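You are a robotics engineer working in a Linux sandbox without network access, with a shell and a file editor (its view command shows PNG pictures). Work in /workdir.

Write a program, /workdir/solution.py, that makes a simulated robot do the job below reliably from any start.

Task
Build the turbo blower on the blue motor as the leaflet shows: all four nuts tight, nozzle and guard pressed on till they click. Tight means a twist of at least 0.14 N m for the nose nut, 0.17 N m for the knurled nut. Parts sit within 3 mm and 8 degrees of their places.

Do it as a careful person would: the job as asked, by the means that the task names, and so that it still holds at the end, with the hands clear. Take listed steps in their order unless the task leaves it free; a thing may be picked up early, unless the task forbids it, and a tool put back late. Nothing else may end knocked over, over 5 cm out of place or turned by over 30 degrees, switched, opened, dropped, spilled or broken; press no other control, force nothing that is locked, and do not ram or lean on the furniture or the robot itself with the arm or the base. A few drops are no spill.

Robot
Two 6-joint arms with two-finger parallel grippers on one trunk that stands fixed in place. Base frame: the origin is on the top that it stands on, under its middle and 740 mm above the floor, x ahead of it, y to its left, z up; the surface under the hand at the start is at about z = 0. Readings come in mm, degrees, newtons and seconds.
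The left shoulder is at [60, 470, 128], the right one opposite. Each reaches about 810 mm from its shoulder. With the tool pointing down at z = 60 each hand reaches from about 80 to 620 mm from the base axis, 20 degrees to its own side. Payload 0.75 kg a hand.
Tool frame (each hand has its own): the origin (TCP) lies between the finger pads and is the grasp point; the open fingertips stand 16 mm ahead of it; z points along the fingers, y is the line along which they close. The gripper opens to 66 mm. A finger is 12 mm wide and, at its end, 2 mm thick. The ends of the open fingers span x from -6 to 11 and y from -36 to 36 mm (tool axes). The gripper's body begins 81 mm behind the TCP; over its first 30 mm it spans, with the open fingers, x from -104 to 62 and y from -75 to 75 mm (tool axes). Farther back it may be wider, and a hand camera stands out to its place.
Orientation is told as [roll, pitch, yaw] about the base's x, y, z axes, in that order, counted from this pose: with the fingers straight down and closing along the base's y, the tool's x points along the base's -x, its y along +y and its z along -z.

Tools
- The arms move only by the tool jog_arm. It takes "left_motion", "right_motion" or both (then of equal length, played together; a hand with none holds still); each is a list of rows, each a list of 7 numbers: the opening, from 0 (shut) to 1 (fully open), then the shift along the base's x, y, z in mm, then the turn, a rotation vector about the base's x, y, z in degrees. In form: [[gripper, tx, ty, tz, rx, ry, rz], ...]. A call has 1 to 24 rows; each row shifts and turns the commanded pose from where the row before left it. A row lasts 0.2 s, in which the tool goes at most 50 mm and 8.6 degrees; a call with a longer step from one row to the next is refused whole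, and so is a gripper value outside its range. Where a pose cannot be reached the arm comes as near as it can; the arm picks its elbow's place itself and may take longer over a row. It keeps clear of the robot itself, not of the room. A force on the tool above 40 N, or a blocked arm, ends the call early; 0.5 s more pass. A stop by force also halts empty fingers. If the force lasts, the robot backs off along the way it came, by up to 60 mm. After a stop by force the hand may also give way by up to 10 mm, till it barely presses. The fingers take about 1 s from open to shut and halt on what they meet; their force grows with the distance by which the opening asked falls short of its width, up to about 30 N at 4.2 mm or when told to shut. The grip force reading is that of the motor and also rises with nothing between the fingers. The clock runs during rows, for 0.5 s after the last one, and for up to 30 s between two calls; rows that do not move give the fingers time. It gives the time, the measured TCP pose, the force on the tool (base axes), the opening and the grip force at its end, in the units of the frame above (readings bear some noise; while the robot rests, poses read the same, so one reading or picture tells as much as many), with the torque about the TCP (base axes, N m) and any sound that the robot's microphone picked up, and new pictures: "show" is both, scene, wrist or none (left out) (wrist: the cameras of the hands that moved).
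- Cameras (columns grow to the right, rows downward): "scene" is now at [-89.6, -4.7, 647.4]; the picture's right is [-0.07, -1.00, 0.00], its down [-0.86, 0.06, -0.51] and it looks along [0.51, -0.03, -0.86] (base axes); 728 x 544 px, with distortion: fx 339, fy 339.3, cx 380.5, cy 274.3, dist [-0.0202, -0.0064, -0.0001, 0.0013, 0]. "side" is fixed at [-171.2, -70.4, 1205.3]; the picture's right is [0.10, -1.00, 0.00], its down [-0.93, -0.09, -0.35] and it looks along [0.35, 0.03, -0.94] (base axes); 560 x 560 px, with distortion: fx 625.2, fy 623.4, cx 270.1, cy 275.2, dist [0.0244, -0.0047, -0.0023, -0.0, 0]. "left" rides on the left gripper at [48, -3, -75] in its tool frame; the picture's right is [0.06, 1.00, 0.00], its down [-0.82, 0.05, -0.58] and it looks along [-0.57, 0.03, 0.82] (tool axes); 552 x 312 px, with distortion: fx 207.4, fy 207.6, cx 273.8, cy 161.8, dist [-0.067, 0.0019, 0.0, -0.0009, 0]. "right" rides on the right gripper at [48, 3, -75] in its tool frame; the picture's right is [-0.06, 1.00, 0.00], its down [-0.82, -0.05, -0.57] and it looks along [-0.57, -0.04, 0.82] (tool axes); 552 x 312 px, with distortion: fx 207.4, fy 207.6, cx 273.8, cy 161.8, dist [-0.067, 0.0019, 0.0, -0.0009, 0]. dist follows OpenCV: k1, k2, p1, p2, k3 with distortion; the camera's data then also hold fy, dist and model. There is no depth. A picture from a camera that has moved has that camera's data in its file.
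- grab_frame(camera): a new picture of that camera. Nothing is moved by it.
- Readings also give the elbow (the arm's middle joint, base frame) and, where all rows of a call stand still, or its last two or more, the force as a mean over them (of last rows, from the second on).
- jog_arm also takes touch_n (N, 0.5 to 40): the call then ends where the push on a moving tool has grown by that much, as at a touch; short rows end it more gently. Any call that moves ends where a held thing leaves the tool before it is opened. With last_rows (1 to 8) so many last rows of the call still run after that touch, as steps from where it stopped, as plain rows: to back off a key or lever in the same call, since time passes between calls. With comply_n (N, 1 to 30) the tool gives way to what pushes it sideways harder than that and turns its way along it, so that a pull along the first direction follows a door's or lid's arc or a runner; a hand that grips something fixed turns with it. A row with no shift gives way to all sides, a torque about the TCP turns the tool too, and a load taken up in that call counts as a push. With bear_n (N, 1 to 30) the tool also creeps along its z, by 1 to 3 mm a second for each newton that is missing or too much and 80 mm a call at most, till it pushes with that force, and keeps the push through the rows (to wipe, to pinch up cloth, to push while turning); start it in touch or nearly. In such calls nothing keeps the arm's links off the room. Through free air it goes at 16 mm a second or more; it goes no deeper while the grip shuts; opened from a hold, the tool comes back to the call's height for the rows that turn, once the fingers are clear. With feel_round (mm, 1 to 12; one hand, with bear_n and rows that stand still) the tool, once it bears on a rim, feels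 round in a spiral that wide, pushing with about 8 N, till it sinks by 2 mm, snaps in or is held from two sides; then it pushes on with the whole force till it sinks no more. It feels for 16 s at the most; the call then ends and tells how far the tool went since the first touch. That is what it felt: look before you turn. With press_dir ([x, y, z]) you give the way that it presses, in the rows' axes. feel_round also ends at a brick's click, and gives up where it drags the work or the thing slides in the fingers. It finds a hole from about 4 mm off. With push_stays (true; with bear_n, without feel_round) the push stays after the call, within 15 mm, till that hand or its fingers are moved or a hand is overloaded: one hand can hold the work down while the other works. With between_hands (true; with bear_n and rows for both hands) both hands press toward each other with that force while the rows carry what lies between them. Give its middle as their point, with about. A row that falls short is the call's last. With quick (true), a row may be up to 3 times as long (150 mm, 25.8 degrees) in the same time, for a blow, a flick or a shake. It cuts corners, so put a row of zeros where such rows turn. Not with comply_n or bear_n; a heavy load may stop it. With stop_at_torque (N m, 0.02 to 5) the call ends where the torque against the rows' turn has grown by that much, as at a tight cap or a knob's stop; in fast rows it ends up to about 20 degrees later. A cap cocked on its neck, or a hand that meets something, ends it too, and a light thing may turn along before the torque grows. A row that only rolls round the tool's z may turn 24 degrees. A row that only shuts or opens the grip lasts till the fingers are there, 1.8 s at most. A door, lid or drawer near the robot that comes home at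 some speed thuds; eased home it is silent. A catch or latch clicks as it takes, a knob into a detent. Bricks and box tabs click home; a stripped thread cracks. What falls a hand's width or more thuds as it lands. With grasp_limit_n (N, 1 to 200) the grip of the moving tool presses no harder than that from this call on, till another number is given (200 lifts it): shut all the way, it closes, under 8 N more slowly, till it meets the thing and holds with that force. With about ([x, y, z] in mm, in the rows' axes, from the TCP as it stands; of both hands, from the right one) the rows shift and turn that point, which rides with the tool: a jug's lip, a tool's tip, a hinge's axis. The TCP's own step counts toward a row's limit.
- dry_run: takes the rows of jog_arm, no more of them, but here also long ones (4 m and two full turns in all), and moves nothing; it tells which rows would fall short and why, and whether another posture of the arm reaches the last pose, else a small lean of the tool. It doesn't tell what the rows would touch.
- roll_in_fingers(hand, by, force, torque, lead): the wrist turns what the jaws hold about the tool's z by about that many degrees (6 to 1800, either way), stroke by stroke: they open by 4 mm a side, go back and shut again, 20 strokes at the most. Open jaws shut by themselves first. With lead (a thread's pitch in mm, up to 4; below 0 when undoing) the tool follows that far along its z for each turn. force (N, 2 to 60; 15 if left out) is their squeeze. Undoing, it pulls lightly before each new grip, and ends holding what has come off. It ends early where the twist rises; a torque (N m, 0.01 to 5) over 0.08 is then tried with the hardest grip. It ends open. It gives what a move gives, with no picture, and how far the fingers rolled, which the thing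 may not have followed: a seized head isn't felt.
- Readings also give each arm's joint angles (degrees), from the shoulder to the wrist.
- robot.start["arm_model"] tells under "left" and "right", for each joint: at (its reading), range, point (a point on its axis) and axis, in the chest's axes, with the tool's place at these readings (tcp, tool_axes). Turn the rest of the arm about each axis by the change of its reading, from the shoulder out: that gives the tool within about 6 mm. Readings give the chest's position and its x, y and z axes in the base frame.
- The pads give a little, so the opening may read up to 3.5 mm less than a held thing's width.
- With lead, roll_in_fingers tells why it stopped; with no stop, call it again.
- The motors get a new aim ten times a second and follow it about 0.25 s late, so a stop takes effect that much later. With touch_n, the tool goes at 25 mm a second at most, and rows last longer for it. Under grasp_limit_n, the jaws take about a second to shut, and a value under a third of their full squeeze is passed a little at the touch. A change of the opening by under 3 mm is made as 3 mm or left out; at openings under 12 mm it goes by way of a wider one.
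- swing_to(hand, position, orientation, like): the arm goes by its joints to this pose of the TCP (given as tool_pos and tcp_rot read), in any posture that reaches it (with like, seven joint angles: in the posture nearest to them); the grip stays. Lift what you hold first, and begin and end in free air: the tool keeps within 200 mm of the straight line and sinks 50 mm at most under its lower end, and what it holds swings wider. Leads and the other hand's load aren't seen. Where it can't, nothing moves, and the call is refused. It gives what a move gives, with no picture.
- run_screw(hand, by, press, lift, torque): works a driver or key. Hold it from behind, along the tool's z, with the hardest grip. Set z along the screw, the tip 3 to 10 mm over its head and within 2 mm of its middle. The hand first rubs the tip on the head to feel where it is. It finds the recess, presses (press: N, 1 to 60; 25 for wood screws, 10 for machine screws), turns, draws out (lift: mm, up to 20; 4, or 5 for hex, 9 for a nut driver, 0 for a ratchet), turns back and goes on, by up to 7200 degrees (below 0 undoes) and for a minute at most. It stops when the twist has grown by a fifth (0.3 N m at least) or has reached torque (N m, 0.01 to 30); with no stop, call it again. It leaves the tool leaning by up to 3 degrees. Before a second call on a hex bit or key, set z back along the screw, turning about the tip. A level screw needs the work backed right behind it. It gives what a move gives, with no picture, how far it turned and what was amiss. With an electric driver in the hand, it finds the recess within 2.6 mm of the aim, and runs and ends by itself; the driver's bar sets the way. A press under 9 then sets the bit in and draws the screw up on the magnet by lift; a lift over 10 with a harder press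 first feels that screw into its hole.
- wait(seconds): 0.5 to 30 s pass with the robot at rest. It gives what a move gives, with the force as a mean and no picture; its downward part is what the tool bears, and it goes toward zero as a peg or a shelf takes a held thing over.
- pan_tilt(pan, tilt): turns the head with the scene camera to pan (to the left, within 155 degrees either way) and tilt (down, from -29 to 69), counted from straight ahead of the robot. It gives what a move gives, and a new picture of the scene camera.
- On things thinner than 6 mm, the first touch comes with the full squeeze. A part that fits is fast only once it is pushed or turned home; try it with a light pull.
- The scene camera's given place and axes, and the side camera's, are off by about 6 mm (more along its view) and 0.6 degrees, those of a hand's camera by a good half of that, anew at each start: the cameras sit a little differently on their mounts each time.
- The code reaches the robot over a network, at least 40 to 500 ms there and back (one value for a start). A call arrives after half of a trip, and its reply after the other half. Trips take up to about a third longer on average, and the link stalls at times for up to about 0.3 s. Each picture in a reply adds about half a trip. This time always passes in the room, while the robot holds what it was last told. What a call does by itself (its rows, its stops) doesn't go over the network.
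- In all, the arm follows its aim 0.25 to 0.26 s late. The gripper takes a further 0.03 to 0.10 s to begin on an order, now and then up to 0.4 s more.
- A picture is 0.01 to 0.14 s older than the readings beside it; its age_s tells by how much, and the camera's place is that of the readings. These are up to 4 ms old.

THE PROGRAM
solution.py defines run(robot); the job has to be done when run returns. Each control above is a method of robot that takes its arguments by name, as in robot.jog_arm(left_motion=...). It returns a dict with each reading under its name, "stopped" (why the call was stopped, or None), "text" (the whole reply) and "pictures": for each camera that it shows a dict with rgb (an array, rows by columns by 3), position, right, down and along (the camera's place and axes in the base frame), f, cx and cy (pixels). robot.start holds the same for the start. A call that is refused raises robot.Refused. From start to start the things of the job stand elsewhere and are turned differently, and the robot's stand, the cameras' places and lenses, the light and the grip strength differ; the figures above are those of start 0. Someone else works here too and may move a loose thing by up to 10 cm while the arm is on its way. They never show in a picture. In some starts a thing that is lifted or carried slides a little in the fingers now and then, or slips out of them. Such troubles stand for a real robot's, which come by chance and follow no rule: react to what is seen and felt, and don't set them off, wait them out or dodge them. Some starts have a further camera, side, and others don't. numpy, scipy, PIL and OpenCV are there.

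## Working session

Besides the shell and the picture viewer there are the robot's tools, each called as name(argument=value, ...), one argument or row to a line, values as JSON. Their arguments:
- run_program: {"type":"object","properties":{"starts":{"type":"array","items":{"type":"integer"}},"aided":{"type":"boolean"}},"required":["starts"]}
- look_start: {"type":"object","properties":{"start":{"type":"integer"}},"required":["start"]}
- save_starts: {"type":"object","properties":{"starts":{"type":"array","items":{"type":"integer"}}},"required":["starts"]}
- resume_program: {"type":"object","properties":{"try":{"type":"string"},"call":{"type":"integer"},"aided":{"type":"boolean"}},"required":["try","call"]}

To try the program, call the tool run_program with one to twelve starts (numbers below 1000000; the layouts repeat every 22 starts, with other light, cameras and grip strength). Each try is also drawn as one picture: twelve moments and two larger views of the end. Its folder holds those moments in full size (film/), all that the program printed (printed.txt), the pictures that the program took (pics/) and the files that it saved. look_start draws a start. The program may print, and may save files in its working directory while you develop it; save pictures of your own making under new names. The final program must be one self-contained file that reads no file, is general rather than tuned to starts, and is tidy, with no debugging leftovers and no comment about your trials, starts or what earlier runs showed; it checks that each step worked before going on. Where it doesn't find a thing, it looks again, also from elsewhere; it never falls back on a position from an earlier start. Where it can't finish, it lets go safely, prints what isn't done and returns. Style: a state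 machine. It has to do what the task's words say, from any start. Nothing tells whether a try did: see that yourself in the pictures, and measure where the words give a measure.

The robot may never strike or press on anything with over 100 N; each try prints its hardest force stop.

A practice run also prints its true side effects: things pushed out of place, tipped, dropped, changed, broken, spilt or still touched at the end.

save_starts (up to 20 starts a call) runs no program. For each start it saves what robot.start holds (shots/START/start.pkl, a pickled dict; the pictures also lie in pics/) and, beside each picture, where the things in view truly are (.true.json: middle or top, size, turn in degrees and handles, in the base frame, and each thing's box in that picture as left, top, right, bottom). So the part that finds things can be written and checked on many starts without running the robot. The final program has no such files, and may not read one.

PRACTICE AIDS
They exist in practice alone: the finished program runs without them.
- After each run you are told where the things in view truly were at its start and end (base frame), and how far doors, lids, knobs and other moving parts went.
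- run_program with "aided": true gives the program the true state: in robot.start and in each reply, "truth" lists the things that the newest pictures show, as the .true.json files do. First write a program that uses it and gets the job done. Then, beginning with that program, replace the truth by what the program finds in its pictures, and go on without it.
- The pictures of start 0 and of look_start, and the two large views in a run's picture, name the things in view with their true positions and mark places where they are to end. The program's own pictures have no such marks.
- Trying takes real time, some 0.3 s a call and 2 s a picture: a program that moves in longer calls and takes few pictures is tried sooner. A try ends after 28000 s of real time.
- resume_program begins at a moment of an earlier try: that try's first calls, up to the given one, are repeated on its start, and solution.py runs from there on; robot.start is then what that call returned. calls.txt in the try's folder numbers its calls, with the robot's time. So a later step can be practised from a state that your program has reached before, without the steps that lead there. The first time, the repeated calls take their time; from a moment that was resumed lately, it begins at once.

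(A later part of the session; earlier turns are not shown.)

View /workdir/v/a.png

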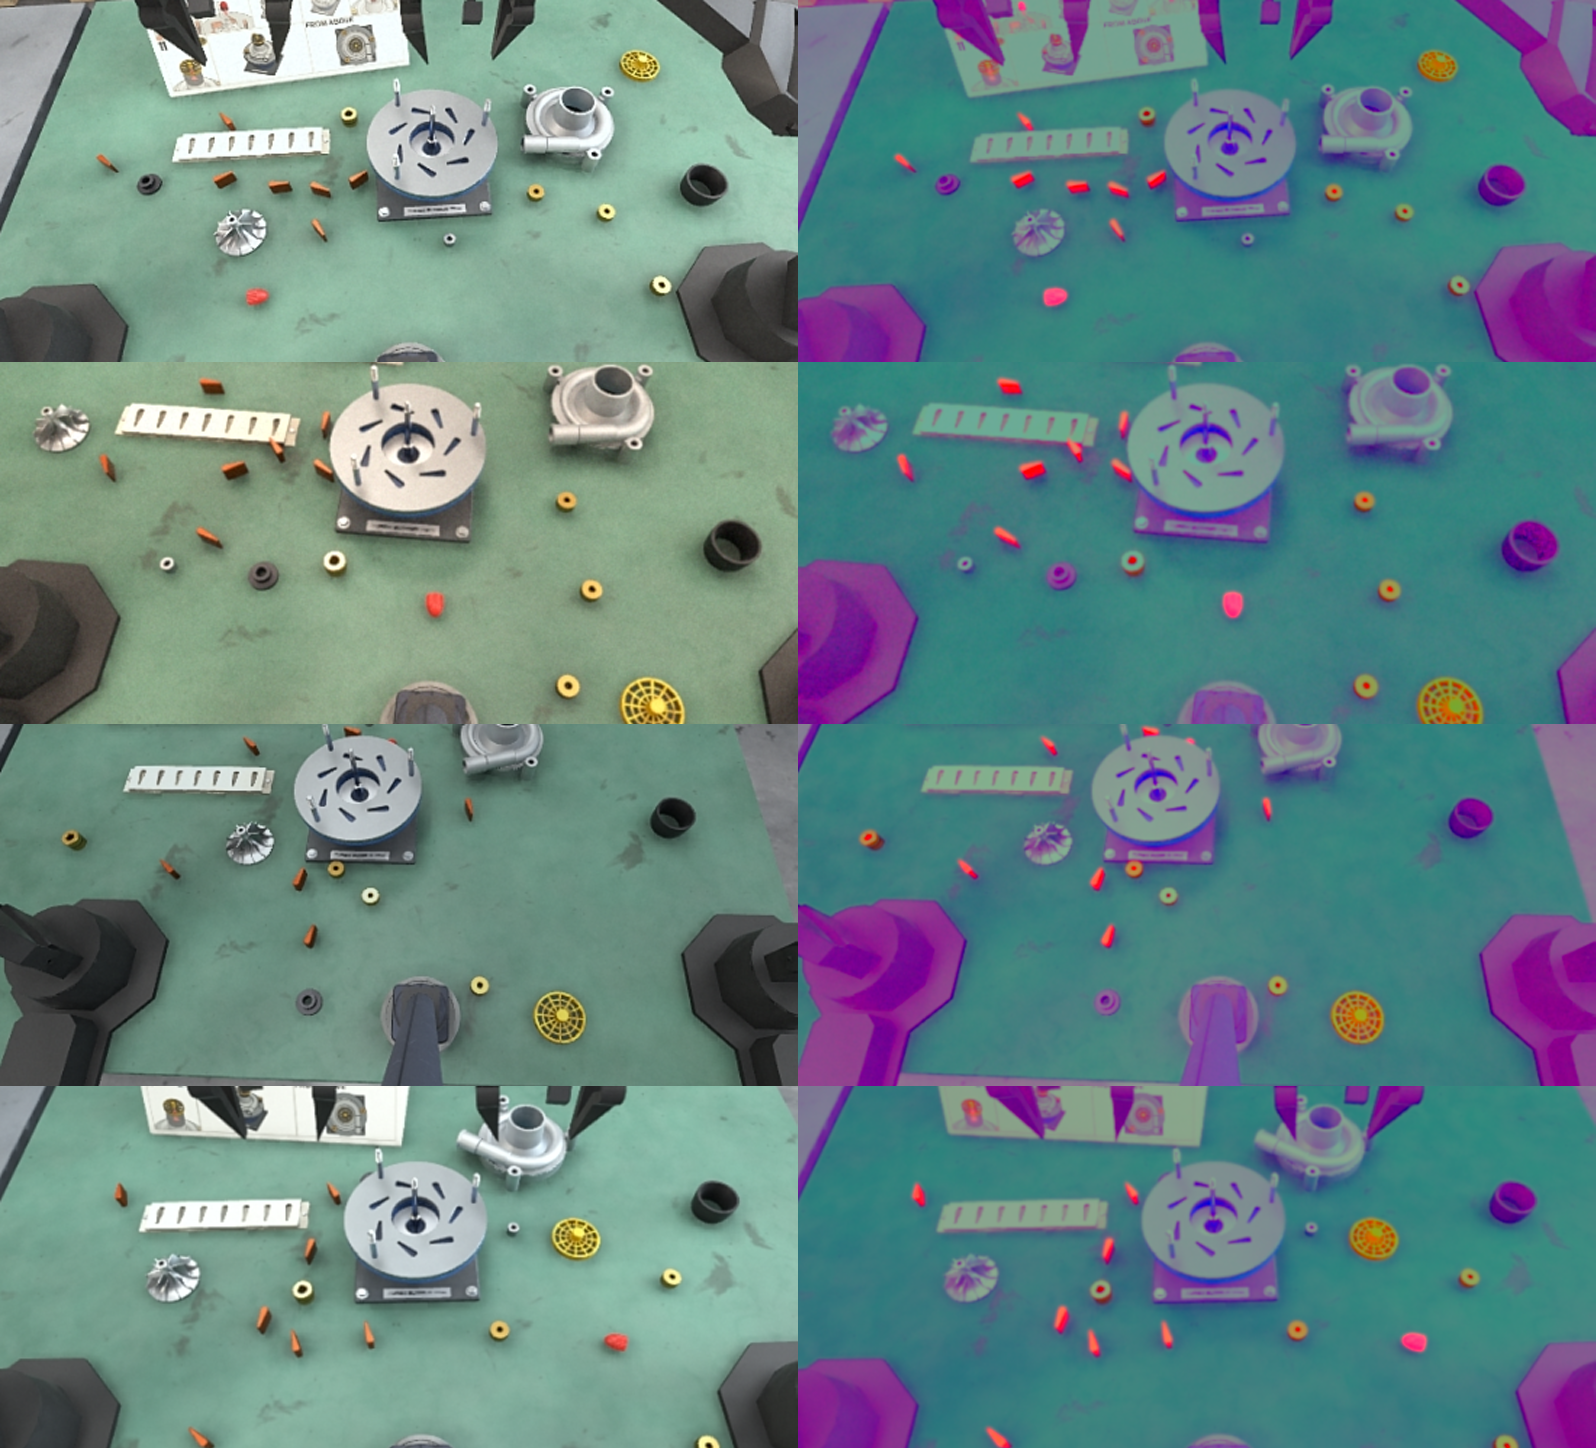

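```bash
cd /workdir && ls && wc -l src/*.py *.py
```

```text
an1.py
an2.py
an3.py
ba5.pkl
build.py
cal1.py
cal2.py
cal8.pkl
cal8r.pkl
col1.py
cv0.py
devexp.py
devlog.py
devtail.py
devtruth.py
dv.py
ef.py
exp.py
exp1.py
fing.py
fits.py
kin.py
m1.py
m2.py
m6.pkl
mount8.pkl
o1.txt
o2.txt
pics
pics.py
plantest.py
runs
shots
simple.py
solution.py
src
srv.py
start0
t.py
t2.py
tr.py
u.py
v
    96 src/a_geom.py
   190 src/b_vision.py
   108 src/c_shapes.py
   112 src/d_parts.py
   226 src/e_arm.py
   131 src/f_room.py
   129 src/g_cal.py
   206 src/h_plan.py
    24 src/k_look.py
   221 src/m_build.py
    10 an1.py
     4 an2.py
    70 an3.py
    12 build.py
    19 cal1.py
    42 cal2.py
    26 col1.py
    20 cv0.py
    10 devexp.py
    19 devlog.py
    67 devtail.py
     8 devtruth.py
    25 dv.py
    62 ef.py
    25 exp.py
     9 exp1.py
    39 fing.py
    19 fits.py
    31 kin.py
    39 m1.py
    49 m2.py
    10 pics.py
    28 plantest.py
    14 simple.py
  1563 solution.py
    23 srv.py
     3 t.py
     8 t2.py
    14 tr.py
    52 u.py
  3763 total
```

```bash
cd /workdir && cat src/a_geom.py src/b_vision.py src/c_shapes.py
```

```text
import copy
import enum
import itertools

import cv2
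import numpy as np
from scipy.spatial.transform import Rotation


# ---------------------------------------------------------------- geometry (mm and degrees)

UP = np.array([0.0, 0.0, 1.0])
DOWN = np.diag([-1.0, 1.0, -1.0])  # the tool's axes with the fingers straight down


def turn(vector):
    return cv2.Rodrigues(np.radians(np.asarray(vector, float)))[0]


def turn_vector(rotation):
    return np.degrees(Rotation.from_matrix(rotation[:3, :3]).as_rotvec())


def rx(angle):
    return turn([angle, 0, 0])


def ry(angle):
    return turn([0, angle, 0])


def rz(angle):
    return turn([0, 0, angle])


def pose(rotation=None, position=(0, 0, 0)):
    frame = np.eye(4)
    frame[:3, 3] = position
    if rotation is not None:
        frame[:3, :3] = rotation
    return frame


def shift(x=0.0, y=0.0, z=0.0):
    return pose(None, (x, y, z))


def twist(six):
    return pose(turn(six[3:]), six[:3])


def untwist(frame):
    return np.r_[frame[:3, 3], turn_vector(frame)]


def inv(frame):
    return pose(frame[:3, :3].T, -frame[:3, 3] @ frame[:3, :3])


def carry(frame, points):
    return np.asarray(points, float) @ frame[:3, :3].T + frame[:3, 3]


def norm(vectors):
    return np.linalg.norm(vectors, axis=-1)


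def unit(vectors):
    return vectors / np.maximum(norm(vectors), 1e-9)[..., None]


def wrap(angle):
    return (angle + 180) % 360 - 180


def bearing_of(vector):
    return np.degrees(np.arctan2(vector[1], vector[0]))


def angle_between(a, b):
    return np.degrees(np.arccos(np.clip(unit(a) @ unit(b), -1, 1)))


def spokes(angles):
    angles = np.radians(angles)
    return np.stack([np.cos(angles), np.sin(angles), np.zeros_like(angles)], -1)


def least_squares(residuals, start, rounds=4, step=1e-3):
    """Gauss-Newton on residuals that are already scaled by their deviations."""
    x = np.array(start, float)
    for _ in range(rounds):
        r = residuals(x)
        slope = np.array([residuals(x + step * e) - r for e in np.eye(len(x))]).T / step
        x -= np.linalg.lstsq(slope, r, rcond=None)[0]
    return x


# ---------------------------------------------------------------- pictures and edge fitting

BRIGHT, DARK, ORANGE, BRASS, GREY, ANY = range(6)  # what is higher inside an edge than outside
CUE_STEP = np.array([0.10, 0.10, 0.025, 0.018, 0.012, 0.0])  # the least step of each cue that counts


def cues(colour):
    r, g, b = colour[..., 0], colour[..., 1], colour[..., 2]
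    total = r + g + b + 0.12
    light = np.log(np.maximum(total, 0.05))
    return np.stack([light, -light, (r - g) / total, (0.5 * (r + g) - b) / total, (r - g) / total, 0 * r], -1)


def sample(image, pixels):
    flat = np.clip(pixels.reshape(-1, 2), -9, 9999).astype(np.float32)
    count = len(flat)
    flat = np.concatenate([flat, np.zeros((-count % 256 or 256, 2), np.float32)]).reshape(-1, 256, 2)
    values = cv2.remap(image, flat, None, cv2.INTER_CUBIC, borderMode=cv2.BORDER_REPLICATE)
    return values.reshape(-1, *image.shape[2:])[:count].reshape(*pixels.shape[:-1], *image.shape[2:])


class View:
    """A picture with its lens, the camera's pose in the base frame and a mask of covered pixels."""

    def __init__(self, picture):
        self.colour = picture["rgb"].astype(np.float32) / 255
        self.focal = np.array([picture["f"], picture.get("fy", picture["f"])], float)
        self.centre = np.array([picture["cx"], picture["cy"]], float)
        self.dist = np.array(picture.get("dist", np.zeros(5)), float)
        u, _, vt = np.linalg.svd(np.array([picture["right"], picture["down"], picture["along"]], float).T)
        self.pose = pose(u @ vt, picture["position"])
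        self.covered = np.zeros(self.colour.shape[:2], np.uint8)

    def lens(self, points):
        depth = np.maximum(points[..., 2], 1e-3)
        x, y = np.clip(points[..., 0] / depth, -1.75, 1.75), np.clip(points[..., 1] / depth, -1.25, 1.25)
        k1, k2, p1, p2, k3 = self.dist
        r = x * x + y * y
        gain = 1 + r * (k1 + r * (k2 + r * k3))
        bent = np.stack([x * gain + 2 * p1 * x * y + p2 * (r + 2 * x * x),
                         y * gain + 2 * p2 * x * y + p1 * (r + 2 * y * y)], -1)
        return self.centre + self.focal * bent

    def pixels(self, points):
        return self.lens(carry(inv(self.pose), points))

    def rays(self, pixels):
        matrix = np.array([[self.focal[0], 0, self.centre[0]], [0, self.focal[1], self.centre[1]], [0, 0, 1]])
        flat = cv2.undistortPoints(np.asarray(pixels, float).reshape(-1, 1, 2), matrix, self.dist)[:, 0]
        return unit(np.c_[flat, np.ones(len(flat))]) @ self.pose[:3, :3].T

    def on_level(self, pixels, height):
        rays = self.rays(pixels)
        return self.pose[:3, 3] + rays * ((height - self.pose[2, 3]) / np.minimum(rays[:, 2], -1e-3))[:, None]

    def shows(self, pixels, covered=None):
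        covered = self.covered if covered is None else covered
        rows, columns = covered.shape
        u, v = np.rint(pixels[..., 0]).astype(int), np.rint(pixels[..., 1]).astype(int)
        inside = (u >= 2) & (u < columns - 2) & (v >= 2) & (v < rows - 2)
        return inside & (covered[np.clip(v, 0, rows - 1), np.clip(u, 0, columns - 1)] == 0)

    def cover(self, hulls, margin=2, onto=None):
        """The mask with the outlines of these convex point sets (base frame) added."""
        mask = (self.covered if onto is None else onto).copy()
        for points in hulls:
            local = carry(inv(self.pose), points)
            local = local[local[:, 2] > 5]
            if len(local) > 2:
                outline = cv2.convexHull(np.rint(self.lens(local)).astype(np.int32))
                cv2.fillConvexPoly(mask, outline, 1)
                if margin:
                    cv2.polylines(mask, [outline], True, 1, 2 * margin + 1)
        return mask


class Edges:
    """Points on a thing's visible edges, with the way along each edge, the way out of it and its cue."""

    def __init__(self, points, along, out, cue):
        self.points = np.reshape(points, (-1, 3))
        self.along = np.broadcast_to(along, self.points.shape)
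        self.out = np.broadcast_to(out, self.points.shape)
        self.cue = np.broadcast_to(cue, len(self.points)).astype(int)

    def __getitem__(self, keep):
        return Edges(self.points[keep], self.along[keep], self.out[keep], self.cue[keep])

    def moved(self, frame):
        return Edges(carry(frame, self.points), self.along @ frame[:3, :3].T, self.out @ frame[:3, :3].T, self.cue)

    @staticmethod
    def join(parts):
        return Edges(*(np.concatenate([getattr(p, name) for p in parts]) for name in ("points", "along", "out", "cue")))

    @staticmethod
    def circle(radius, height, cue, step=2.0):
        out = spokes(np.linspace(0, 360, int(np.clip(2 * np.pi * radius / step, 14, 110)), endpoint=False))
        return Edges(radius * out + height * UP, np.cross(UP, out), out, cue)

    @staticmethod
    def line(a, b, out, cue, step=2.0):
        a, b = np.asarray(a, float), np.asarray(b, float)
        count = max(1, int(round(norm(b - a) / step)) - 1)
        return Edges(a + np.outer(np.arange(1, count + 1) / (count + 1), b - a), unit(b - a), out, cue)

    def in_picture(self, view, to_camera):
        """Pixels of the points and the unit normals there, pointing out."""
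        at = view.lens(carry(to_camera, self.points))
        along = unit(view.lens(carry(to_camera, self.points + 0.1 * self.along)) - at)
        normal = np.stack([along[:, 1], -along[:, 0]], -1)
        outward = view.lens(carry(to_camera, self.points + 0.1 * self.out)) - at
        return at, normal * np.where((outward * normal).sum(1) < 0, -1, 1)[:, None]


def find_steps(view, at, normal, cue, reach):
    """Along each normal, the offset of the best colour step that has the right cue, and whether there is one."""
    offsets = np.arange(-reach - 1.5, reach + 1.51, 0.5)
    colours = sample(view.colour, at[:, None] + normal[:, None] * offsets[:, None])
    rows = np.arange(len(at))
    level = cues(colours)[rows, :, cue]
    size = norm(colours[:, 4:] - colours[:, :-4])
    offsets = offsets[2:-2]
    fits = (level[:, :-4] - level[:, 4:] >= CUE_STEP[cue][:, None])[:, 1:-1]
    peak = fits & (size[:, 1:-1] >= size[:, :-2]) & (size[:, 1:-1] >= size[:, 2:]) & (size[:, 1:-1] > 0.04)
    worth = peak * np.sqrt(size[:, 1:-1]) * np.exp(-0.5 * (offsets[1:-1] / reach) ** 2)
    best = worth.argmax(1) + 1
    before, top, after = size[rows, best - 1], size[rows, best], size[rows, best + 1]
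    between = np.clip(0.5 * (before - after) / np.minimum(before - 2 * top + after, -1e-6), -1, 1)
    return offsets[best] + 0.5 * between, peak.any(1)


class Fit:
    """A shape's pose in the base frame as one picture has it, and how well its edges were met."""

    def __init__(self, frame, share=0.0, count=0, seen=0.0, information=None):
        self.pose, self.share, self.count, self.seen, self.information = frame, share, count, seen, information


def spread_about(axes, frame, deviations):
    """Deviations along and about some axes (a pose), as a spread for a shape that has this pose."""
    relative = inv(frame) @ axes
    rotation, lever = relative[:3, :3], np.radians(np.cross(relative[:3, 3], relative[:3, :3].T).T)
    return np.block([[rotation, lever], [0 * rotation, rotation]]) * deviations


def fit_shape(view, shape, guess, spread, reaches=(4, 3, 2, 1.5), covered=None, start=None):
    """Move a shape from a guess onto its edges. spread: how far it may be off along and about its own axes."""
    spread = np.asarray(spread, float)
    spread = np.diag(spread) if spread.ndim == 1 else spread
    prior = inv(view.pose) @ guess
    x = np.zeros(spread.shape[1])
    if start is not None:
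        x = np.linalg.lstsq(spread, untwist(inv(guess) @ start), rcond=None)[0]
    for reach in reaches:
        to_camera = prior @ twist(spread @ x)
        edges = shape.edges(inv(to_camera)[:3, 3])
        at, normal = edges.in_picture(view, to_camera)
        visible = view.shows(at, covered)
        if visible.sum() < 6:
            return Fit(guess)
        edges, at, normal = edges[visible], at[visible], normal[visible]
        offset, found = find_steps(view, at, normal, edges.cue, reach)
        slope = np.array([((view.lens(carry(prior @ twist(spread @ (x + 1e-3 * e)), edges.points)) - at)
                           * normal).sum(1) for e in np.eye(len(x))]).T / 1e-3
        step = np.zeros(len(x))
        for width in np.linspace(reach, 0.3 * reach, 4):
            weight = found / (1 + ((offset - slope @ step) / width) ** 2) ** 2 / 0.6 ** 2
            information = slope.T @ (slope * weight[:, None])
            step = np.linalg.solve(information + np.eye(len(x)), slope.T @ (weight * offset) - x)
        x += step
    met = found & (np.abs(offset - slope @ step) < 0.8)
    return Fit(guess @ twist(spread @ x), met.mean(), met.sum(), visible.mean(), information)


def edge_scores(view, edges, frames, covered=None):
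    """For each of many poses of the same edges, how much of them the picture shows (-1 to 1)."""
    local = inv(view.pose) @ frames
    points = np.stack([edges.points, edges.points + 0.1 * edges.along, edges.points + 0.1 * edges.out])
    at, ahead, outside = view.lens(np.einsum("fij,knj->kfni", local[:, :3, :3], points) + local[:, None, :3, 3])
    along = unit(ahead - at)
    normal = np.stack([along[..., 1], -along[..., 0]], -1)
    normal *= np.where(((outside - at) * normal).sum(-1) < 0, -1.4, 1.4)[..., None]
    pick = np.broadcast_to(edges.cue[None, :, None], (*at.shape[:2], 1))
    step = np.take_along_axis(cues(sample(view.colour, at - normal)) - cues(sample(view.colour, at + normal)), pick, 2)
    value = np.clip(step[..., 0] / (4 * CUE_STEP[edges.cue] + 1e-6), -1, 1)
    visible = view.shows(at, covered) & (edges.cue != ANY)
    return (value * visible).sum(1) / np.maximum(visible.sum(1), 0.4 * len(edges.points))


# ---------------------------------------------------------------- shapes

class Turned:
    """A solid of revolution about z. profile: its closed section as (radius, height), counter-clockwise.
    rims: (radius, height, cue) of its sharp circles. flanks: (index in the profile, cue) of its outline's sides."""

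    def __init__(self, profile, rims, flanks=(), step=1.6):
        self.profile = np.array(profile, float)
        self.flanks, self.step = flanks, step
        self.rims = Edges.join([Edges.circle(r, z, cue, step) for r, z, cue, *_ in rims])
        self.rim_outline_only = np.concatenate(
            [np.full(len(Edges.circle(r, z, cue, step).points), bool(only)) for r, z, cue, *only in rims])

    def hides(self, points, eye):
        """Which points (in the shape's frame) the solid hides from the eye."""
        way = eye - points
        (r0, z0), (r1, z1) = self.profile.T, np.roll(self.profile, -1, 0).T
        dr, dz = r1 - r0, np.where(np.abs(z1 - z0) < 1e-3, 1e-3, z1 - z0)
        base = r0 + (points[:, 2:] - z0) * dr / dz
        gain = way[:, 2:] * dr / dz
        a = (way[:, :2] ** 2).sum(1)[:, None] - gain ** 2
        b = (points[:, :2] * way[:, :2]).sum(1)[:, None] - base * gain
        c = (points[:, :2] ** 2).sum(1)[:, None] - base ** 2
        square = b * b - a * c
        root = np.sqrt(np.maximum(square, 0))
        hidden = np.zeros(len(points), bool)
        for sign in (-1, 1):
            t = (sign * root - b) / np.where(np.abs(a) < 1e-9, 1e-9, a)
            share = (points[:, 2:] + t * way[:, 2:] - z0) / dz
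            hidden |= ((square > 0) & (t * norm(way)[:, None] > 0.7) & (t < 1) & (share >= 0) & (share <= 1)).any(1)
        return hidden

    def edges(self, eye):
        rims = self.rims
        behind = rims.points + 0.4 * rims.out + 60 * unit(rims.points - eye)
        parts = [rims[~(self.rim_outline_only & self.hides(behind, eye))]]
        for index, cue in self.flanks:
            (r0, z0), (r1, z1) = self.profile[index], self.profile[index + 1]
            cosine = (r0 + (eye[2] - z0) * (r1 - r0) / (z1 - z0)) / max(norm(eye[:2]), 1e-6)
            if abs(cosine) < 0.9:
                for out in spokes(bearing_of(eye) + np.degrees(np.arccos(cosine)) * np.array([-1, 1])):
                    parts.append(Edges.line(r0 * out + z0 * UP, r1 * out + z1 * UP, out, cue, self.step))
        edges = Edges.join(parts)
        return edges[~self.hides(edges.points + 0.15 * edges.out * (edges.cue != DARK)[:, None], eye)]


class Prism:
    """A convex outline (counter-clockwise) drawn up along z. A face that is seen almost edge-on counts as hidden."""

    def __init__(self, outline, bottom, top, cue):
        self.low = np.c_[outline, np.full(len(outline), bottom)]
        self.high = np.c_[outline, np.full(len(outline), top)]
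        self.normals = unit(np.cross(np.roll(self.low, -1, 0) - self.low, UP))
        self.cue = cue

    def edges(self, eye):
        facing = (unit(eye - self.low) * self.normals).sum(1) > 0.07
        parts = []
        for i, normal in enumerate(self.normals):
            for corners, cap in ((self.high, UP), (self.low, -UP)):
                a, b = corners[i], corners[(i + 1) % len(corners)]
                seen = int(facing[i]) + int(unit(eye - corners[0]) @ cap > 0.07)
                if seen:
                    step = np.clip(norm(b - a) / 6, 0.5, 2)
                    parts.append(Edges.line(a, b, normal + cap, self.cue if seen == 1 else ANY, step))
            if facing[i] != facing[i - 1]:
                parts.append(Edges.line(self.low[i], self.high[i], normal + self.normals[i - 1], self.cue, 2.5))
        return Edges.join(parts)


class Drawing:
    """Edges that look the same from everywhere."""

    def __init__(self, edges):
        self.fixed = edges

    def edges(self, eye):
        return self.fixed


class Group:
    """Several shapes at their poses; the turned ones hide the others."""

    def __init__(self, members):
        self.members = members

    def edges(self, eye):
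        parts = []
        for shape, frame in self.members:
            edges = shape.edges(carry(inv(frame), eye)).moved(frame)
            for other, other_frame in self.members:
                if other is not shape and isinstance(other, Turned) and len(edges.points):
                    back = inv(other_frame)
                    edges = edges[~other.hides(carry(back, edges.points), carry(back, eye))]
            parts.append(edges)
        return Edges.join(parts)


def outline_edges(outline, cue, step=2.5):
    corners = np.c_[outline, np.zeros(len(outline))]
    return Edges.join([Edges.line(a, b, np.cross(b - a, UP), cue, step) for a, b in zip(corners, np.roll(corners, -1, 0))])


def wedge(half_length, thin, wide, blunt, shoulder):
    return np.array([(-half_length, -thin), (shoulder, -wide), (half_length, -blunt),
                     (half_length, blunt), (shoulder, wide), (-half_length, thin)])
```

```bash
cd /workdir && cat src/d_parts.py src/e_arm.py
```

```text
# ---------------------------------------------------------------- the motor and its parts

PLATE_HEIGHT, PLATE_RADIUS, RECESS_RADIUS = 82.5, 92.8, 31.8
RECESS_FLOOR, SHAFT_TOP, STUD_TOP = -22.0, 72.5, 53.0  # heights over the plate
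CASING_SEAT, LUG_TOP, INLET_TOP = 1.5, 38.0, 70.0
STUDS = [shift(*80 * spokes(angle)) for angle in (35, 140, -75)]
SLOTS = [pose(rz(13 + i * 360 / 7)) @ pose(rz(60), (52, 0, 0)) for i in range(7)]
SLOT_EDGES = Edges.join([outline_edges(wedge(15.3, 1.85, 4.9, 3, 12), DARK).moved(slot) for slot in SLOTS])
PLATE = Drawing(Edges.join([SLOT_EDGES, Edges.circle(PLATE_RADIUS, 0, GREY, 4), Edges.circle(RECESS_RADIUS, 0, ANY, 3)]))

UPRIGHT, LYING, FLIPPED = np.eye(3), ry(90), ry(180)


def drum(radius, bottom, top, top_radius=None):
    ring = spokes(np.linspace(0, 360, 12 if radius < 15 else 24, endpoint=False))
    return np.concatenate([radius * ring + bottom * UP, (top_radius or radius) * ring + top * UP])


def block(x, y, z):
    return np.array([(a, b, c) for a in x for b in y for c in z], float)


class Kind:
    """A sort of part, with its origin in the middle of its underside.
    hulls: convex pieces of it; the fingers close on the first, where it is `width` wide, at the height `tips`.
    rests: the ways it can lie on the bench. Either end of a reversible part may be its top."""

    def __init__(self, name, colour, shape, hulls, width, tips, rests=(UPRIGHT,), reversible=False, round_=True):
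        self.name, self.colour, self.shape, self.hulls = name, colour, shape, hulls
        self.width, self.tips, self.rests, self.reversible, self.round = width, tips, rests, reversible, round_
        self.points = np.concatenate(hulls)
        self.height, self.radius = self.points[:, 2].max(), norm(self.points[:, :2]).max()
        self.middle = 0.5 * self.height * UP

    def resting(self, rotation, x=0.0, y=0.0):
        """The pose in which it lies on the bench, so turned, with its middle over x, y."""
        middle = rotation @ self.middle
        return pose(rotation, (x - middle[0], y - middle[1], -(self.points @ rotation[2]).min()))


def tube(radius, bore, height, cue, bottom=0.0):
    return Turned([(bore, bottom), (radius, bottom), (radius, height), (bore, height)],
                  [(radius, height, ANY), (radius, bottom, cue), (bore, height, DARK), (bore, bottom, DARK)], [(1, cue)])


def casing_shape():
    body = Turned([(24.6, 21), (69.9, 0), (69.9, 20.6), (58, 42), (28, 42), (28, INLET_TOP), (24.6, INLET_TOP)],
                  [(28, INLET_TOP, ANY), (24.6, INLET_TOP, DARK), (69.9, 20.6, GREY, True)], step=2.5)
    lug = Turned([(4.5, 0), (10, 0), (10, LUG_TOP), (4.5, LUG_TOP)], [(10, LUG_TOP, ANY), (4.5, LUG_TOP, DARK)])
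    return Group([(body, np.eye(4))] + [(lug, stud) for stud in STUDS])


def nose_shape():
    dome = [(9.7 * np.cos(a), 11.5 + 14.9 * np.sin(a)) for a in np.radians([25, 50, 70, 90])]
    return Turned([(3.5, 0), (9.95, 0), (9.95, 12.5)] + dome + [(0, 12), (3.5, 12)], [(9.95, 0, ORANGE, True)],
                  [(i, ORANGE) for i in range(1, 6)], 1.2)


VANE_SHAPE = Prism(wedge(15, 1.3, 4.4, 3, 12.5), 0, 23.6, ORANGE)

BEARING = Kind("foil bearing", "brass", tube(13, 6.4, 22, BRASS), [drum(13, 0, 22)], 26, 14,
               (UPRIGHT, LYING), reversible=True)
COLLAR = Kind("thrust collar", "dark",
              Turned([(6.4, 0), (18, 0), (18, 5.2), (10.9, 5.2), (10.9, 15.6), (6.4, 15.6)],
                     [(18, 0, DARK), (18, 5.2, ANY), (10.9, 15.6, ANY), (10.9, 5.2, ANY), (6.4, 15.6, DARK)], [(1, DARK)]),
              [drum(11, 5, 15.6), drum(18, 0, 5.2)], 22, 8.5)
VANE = Kind("diffuser vane", "orange", VANE_SHAPE, [np.concatenate([VANE_SHAPE.low, VANE_SHAPE.high])], 6, 14,
            (UPRIGHT, ry(-6) @ rx(90)), reversible=True, round_=False)
IMPELLER = Kind("impeller", "silver",
                Turned([(3.7, 0), (36.2, 0), (36.2, 4.4), (7, 20), (7, 44.6), (3.7, 44.6)],
                       [(36.2, 4.4, GREY), (3.7, 44.6, DARK), (7, 44.6, ANY)]),
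                [drum(7, 30, 44.6), drum(36.2, 0, 5), drum(36, 5, 32, 22)], 14, 36.5)
SLEEVE = Kind("spacer sleeve", "silver", tube(8, 3.65, 14.6, ANY), [drum(8, 0, 14.6)], 16, 6.5,
              (UPRIGHT, LYING), reversible=True)
NOSE_NUT = Kind("nose nut", "red", nose_shape(), [np.concatenate([drum(10, 0, 15), drum(7.5, 21, 26.3, 2)])], 20, 6.5,
                (UPRIGHT, LYING))
CASING = Kind("scroll casing", "silver", casing_shape(),
              [drum(28, 42, INLET_TOP), drum(70, 0, 21), drum(66, 21, 44, 54), block((-88, 5), (-66, -41), (22, 48))]
              + [carry(stud, drum(10, 0, LUG_TOP)) for stud in STUDS], 56, 54, round_=False)
KNURLED_NUT = Kind("knurled nut", "brass", tube(11.75, 4.05, 17.7, BRASS, 4.8), [drum(11.8, 4.8, 17.7), drum(8, 0, 4.8)],
                   23.5, 9.5, (UPRIGHT, LYING))
NOZZLE = Kind("nozzle", "dark",
              Turned([(21.6, 0), (24, 0), (24, 9.5), (28.1, 9.5), (29.7, 35), (26.7, 35)],
                     [(29.7, 35, DARK, True), (26.7, 35, DARK), (28.1, 9.5, DARK, True), (21.6, 0.3, ANY)]),
              [drum(28, 9, 35, 29.7), drum(24, 0, 9)], 58, 22)
GUARD = Kind("guard", "yellow",
             Turned([(0, 0), (33, 0), (33, 9), (7.5, 9), (7.5, 23.6), (0, 23.6)],
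                    [(33, 0, BRASS), (33, 9, BRASS, True), (7.5, 23.6, ANY)], [(1, BRASS)]),
             [drum(7.5, 9, 23.6), drum(33, 0, 9)], 15, 13)
KINDS = [BEARING, COLLAR, VANE, IMPELLER, SLEEVE, NOSE_NUT, CASING, KNURLED_NUT, NOZZLE, GUARD]


class Thing:
    """A part somewhere in the base frame; doubt is how far off (mm) its pose may be."""

    def __init__(self, kind, frame, doubt):
        self.kind, self.pose, self.doubt = kind, frame, doubt
        self.moves = 0

    @property
    def middle(self):
        return carry(self.pose, self.kind.middle)

    @property
    def hulls(self):
        return [carry(self.pose, hull) for hull in self.kind.hulls]

    @property
    def upright(self):
        return self.pose[2, 2] > 0.9


# ---------------------------------------------------------------- an arm

SHOULDERS = {"left": np.array([60.0, 470.0, 128.0]), "right": np.array([60.0, -470.0, 128.0])}
MIRROR = {"left": np.array([-1, 1, 1, -1, 1, -1]), "right": np.ones(6)}
UPPER_ARM, FOREARM, HAND = np.array([60.0, 0.0, 300.0]), 300.0, 199.7
JOINT_LOW, JOINT_HIGH = np.array([-120, -85, 25, -120, 15, -166]), np.array([120, 66, 166, 120, 117, 166])
FRICTION = np.array([0.15, 1.12, 0.35, 0.12, 0.2, 0.18])  # degrees by which each joint trails its aim
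TURNAROUND = np.array([0.05, 0.1, 0.15, 0.1, 0.1, 0.1])  # travel over which that allowance changes sides
SAG = np.array([0, 2.45, 0.9, 0, 0, 0])  # degrees for each metre of lever
FULL_OPENING = 66.0
FINGER_LINES = np.array([(8.51, 0.11, 16), (-1.64, -0.08, 16), (-18.31, 4.56, -30), (13.21, 13.67, -10.32)])


def about(axis, angles):
    return Rotation.from_rotvec(np.multiply.outer(angles, np.eye(3)[axis]), degrees=True).as_matrix()


def chain(side, joints):
    """The elbow, the wrist and the tool's pose at these joint angles (one set or many)."""
    q = np.moveaxis(joints * MIRROR[side], -1, 0)
    upper = about(2, q[0]) @ about(1, q[1])
    fore = upper @ about(1, q[2])
    tool = np.zeros((*fore.shape[:-2], 4, 4))
    tool[..., :3, :3] = fore @ about(2, q[3]) @ about(1, q[4]) @ about(2, q[5])
    elbow = SHOULDERS[side] + upper @ UPPER_ARM
    wrist = elbow + FOREARM * fore[..., 2]
    tool[..., :3, 3], tool[..., 3, 3] = wrist + HAND * tool[..., :3, 2], 1
    return elbow, wrist, tool


def forward(side, joints):
    return chain(side, joints)[2]


def inverse(side, tool):
    """Joint angles with the elbow up; for a pose that is too far, those of the stretched arm."""
    wrist = tool[..., :3, 3] - HAND * tool[..., :3, 2] - SHOULDERS[side]
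    upper, crank = norm(UPPER_ARM), np.arctan2(UPPER_ARM[0], UPPER_ARM[2])
    bend = np.arccos(np.clip((norm(wrist) ** 2 - upper ** 2 - FOREARM ** 2) / (2 * upper * FOREARM), -1, 1))
    waist = np.degrees(np.arctan2(wrist[..., 1], wrist[..., 0]))
    shoulder = np.degrees(np.arctan2(norm(wrist[..., :2]), wrist[..., 2]) - crank
                          - np.arctan2(FOREARM * np.sin(bend), upper + FOREARM * np.cos(bend)))
    elbow = np.degrees(bend + crank)
    m = np.swapaxes(about(2, waist) @ about(1, shoulder + elbow), -1, -2) @ tool[..., :3, :3]
    hand = np.degrees([np.arctan2(m[..., 1, 2], m[..., 0, 2]), np.arccos(np.clip(m[..., 2, 2], -1, 1)),
                       np.arctan2(m[..., 2, 1], -m[..., 2, 0])])
    return np.stack([waist, shoulder, elbow, *hand], -1) * MIRROR[side]


def finger_edges(width):
    """The outline of both fingers as the hand's camera sees it, in the tool's frame."""
    parts = []
    for flip in (np.array([1, 1, 1]), np.array([1, -1, 1])):
        near, far, far_root, near_root = (FINGER_LINES + (0, width / 2, 0)) * flip
        parts += [Edges.line(far, far + 0.75 * (far_root - far), (-1, -1, 0) * flip, DARK, 1.5),
                  Edges.line(near, near_root, flip, DARK, 1.8), Edges.line(near, far, (0, -1, 1) * flip, DARK, 2.0)]
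    return Edges.join(parts)


def finger_hulls(width):
    near, far, far_root, near_root = FINGER_LINES + (0, width / 2, 0)
    corners = np.array([near, far, far + 1.9 * (far_root - far), near + 2.4 * (near_root - near),
                        (30, width / 2 + 28, -50), (-30, width / 2 + 28, -70)])
    return [corners, corners * (1, -1, 1)]


class Halted(Exception):
    """A move ended early."""


class Arm:
    """One arm. Poses are true ones: the readings, corrected by the joints' zero errors once those are known."""

    def __init__(self, robot, side):
        self.robot, self.side = robot, side
        self.offsets = np.zeros(6)
        self.lean, self.trim = np.zeros(6), np.zeros(6)
        self.snapped = False
        self.read(robot.start)
        self.nominal_mount = inv(self.reading) @ View(robot.start["pictures"][side]).pose
        self.mount = self.nominal_mount
        self.opening = FULL_OPENING
        self.squeeze = None
        self.aim, self.goal, self.aim_known = self.reading, self.joints, False

    def read(self, reply):
        roll, pitch, yaw = reply[self.side + "_tcp_rot"]
        self.reading = pose(rz(yaw) @ ry(pitch) @ rx(roll) @ DOWN, reply[self.side + "_tool_pos"])
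        self.joints = inverse(self.side, self.reading)
        self.width = reply[self.side + "_gripper_width"]
        self.reply = reply
        self.snapped |= "snap" in str(reply.get("heard")) or "click" in str(reply.get("heard"))

    @property
    def tool(self):
        return self.tool_at(self.joints)

    def tool_at(self, joints):
        return forward(self.side, joints + self.offsets)

    def solve(self, tools):
        return inverse(self.side, tools) - self.offsets

    def strain(self, tools):
        """How awkward each pose is for the arm: 0 for an easy one, infinite for one that it cannot take."""
        joints = self.solve(tools)
        room = np.minimum(joints - JOINT_LOW, JOINT_HIGH - joints)
        room[..., 2] = np.minimum(room[..., 2], joints[..., 2] + self.offsets[2] - JOINT_LOW[2])
        near_limit = np.clip(1 - room / (10, 8, 22, 40, 12, 16), 0, 1)
        return np.where((room > 0).all(-1), near_limit ** 2 @ (1, 1, 2, 1, 1, 1), np.inf)

    def aim_for(self, joints):
        """The pose to command so that the soft joints come to rest at these angles, coming from the last goal."""
        self.lean = np.clip(self.lean + (joints - self.goal) / TURNAROUND, -1, 1)
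        self.goal = joints
        elbow, _, tool = chain(self.side, joints)
        reach = [norm((point - SHOULDERS[self.side])[:2]) for point in (tool[:3, 3], elbow)]
        levers = np.array([0, reach[0], reach[0] - np.sign(joints[1] + 11.3) * reach[1], 0, 0, 0]) / 1000
        return forward(self.side, joints + FRICTION * self.lean - SAG * levers)

    def row(self, step=np.zeros(6)):
        return [float(np.clip((self.opening + 0.8) / 67.3, 0, 1)) if 0 < self.opening < 65 else float(self.opening > 0),
                *map(float, step)]

    def send(self, rows, look=False, **options):
        """Play rows; if they end early or the robot moves the aim itself, start afresh from the measured pose."""
        if self.squeeze:
            options["grasp_limit_n"], self.squeeze = self.squeeze, None
        while rows:
            now, rows = rows[:24], rows[24:]
            self.read(self.robot.jog_arm(**{self.side + "_motion": now}, **options,
                                         show="wrist" if look and not rows else "none"))
            reason = self.reply["stopped"] or ("out of reach" if "out of reach" in self.reply["text"] else None)
            if reason or "bear_n" in options:
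                self.forget_aim()
            if reason and "feel_round" not in options:
                raise Halted(reason)
        return self.view(self.reply) if look else None

    def forget_aim(self):
        self.aim, self.goal, self.aim_known = self.reading, self.joints, False
        self.lean, self.trim = np.zeros(6), np.zeros(6)

    def fix_aim(self):
        """In free air, give the arm an absolute aim, so that it is known again."""
        self.aim = self.aim_for(self.joints)
        yaw, pitch, roll = Rotation.from_matrix(self.aim[:3, :3] @ DOWN).as_euler("ZYX", degrees=True)
        self.read(self.robot.swing_to(hand=self.side, position=self.aim[:3, 3].tolist(),
                                      orientation=[float(roll), float(pitch), float(yaw)],
                                      like=list(self.reply[self.side + "_joint angles"])))
        self.aim_known = True

    def follow(self, path, rest=1, **options):
        """Go through these joint angles, one to a row."""
        rows = []
        for joints in path:
            aim = self.aim_for(joints)
            step = np.r_[aim[:3, 3] - self.aim[:3, 3], turn_vector(aim[:3, :3] @ self.aim[:3, :3].T)]
            count = int(max(norm(step[:3]) / 49, norm(step[3:]) / 8.5)) + 1
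            rows += [self.row(step / count)] * count
            self.aim = aim
        return self.send(rows + [self.row()] * rest, **options)

    def slide(self, tool, pace=12.0, **options):
        """Go straight to a pose nearby, by pace mm a row, keeping the trim that settle has found."""
        start = self.tool_at(self.goal - self.trim)
        step = untwist(inv(start) @ tool)
        count = int(max(norm(step[:3]) / pace, norm(step[3:]) / 5)) + 1
        tools = np.array([start @ twist(step * (i + 1) / count) for i in range(count)])
        return self.follow(self.solve(tools) + self.trim, **options)

    def settle(self, tool, point, across, along=1.0, tries=6):
        """Nudge the arm till a point of the tool's frame is where that pose puts it, across and along the vertical."""
        for attempt in range(tries + 1):
            miss = carry(tool, point) - carry(self.tool, point)
            askew = norm(turn_vector(inv(self.tool) @ tool)) > 0.9
            if (norm(miss[:2]) < across and abs(miss[2]) < along and not askew) or attempt == tries:
                return miss
            if attempt and norm(miss) > 9:
                raise Halted("the %s arm does not come to its aim" % self.side)
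            miss[2] *= abs(miss[2]) > 0.7 * along
            change = self.solve(tool if askew else shift(*miss) @ self.tool) - self.joints
            self.trim = self.trim + change
            self.follow([self.goal + change])

    def relax(self):
        """Aim at the place where the arm is, so that it does not creep on."""
        if self.lean[:5].any() or self.trim.any():
            self.goal, self.lean, self.trim = self.joints, np.zeros(6), np.zeros(6)
            self.follow([self.joints], rest=0)

    def roll(self, angle, pace=23.0, **options):
        """Turn the last joint alone, about the tool's z."""
        count = int(abs(angle) / pace) + 1
        rows = [self.row(np.r_[0, 0, 0, self.aim[:3, 2] * angle / count])] * count
        self.aim = self.aim @ pose(rz(angle))
        self.goal = self.goal + np.eye(6)[5] * angle * MIRROR[self.side]
        return self.send(rows + [self.row()], **options)

    @property
    def rolled(self):
        return self.goal[5] * MIRROR[self.side][5]

    @property
    def twist(self):
        """The torque that works against a roll about the tool's z."""
        return float(-self.reading[:3, 2] @ self.reply[self.side + "_torque"])

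    def grip(self, opening, squeeze=None, **options):
        if not self.aim_known:
            self.fix_aim()
        self.opening, self.squeeze = opening, squeeze
        return self.send([self.row()] * 3, **options)

    def view(self, reply):
        view = View(reply["pictures"][self.side])
        view.joints = inverse(self.side, view.pose @ inv(self.nominal_mount))
        view.tool = self.tool_at(view.joints)
        view.pose = view.tool @ self.mount
        view.covered = view.cover([carry(view.tool, hull) for hull in finger_hulls(self.width)], 3)
        return view

    def look(self):
        return self.send([self.row()], look=True)
```

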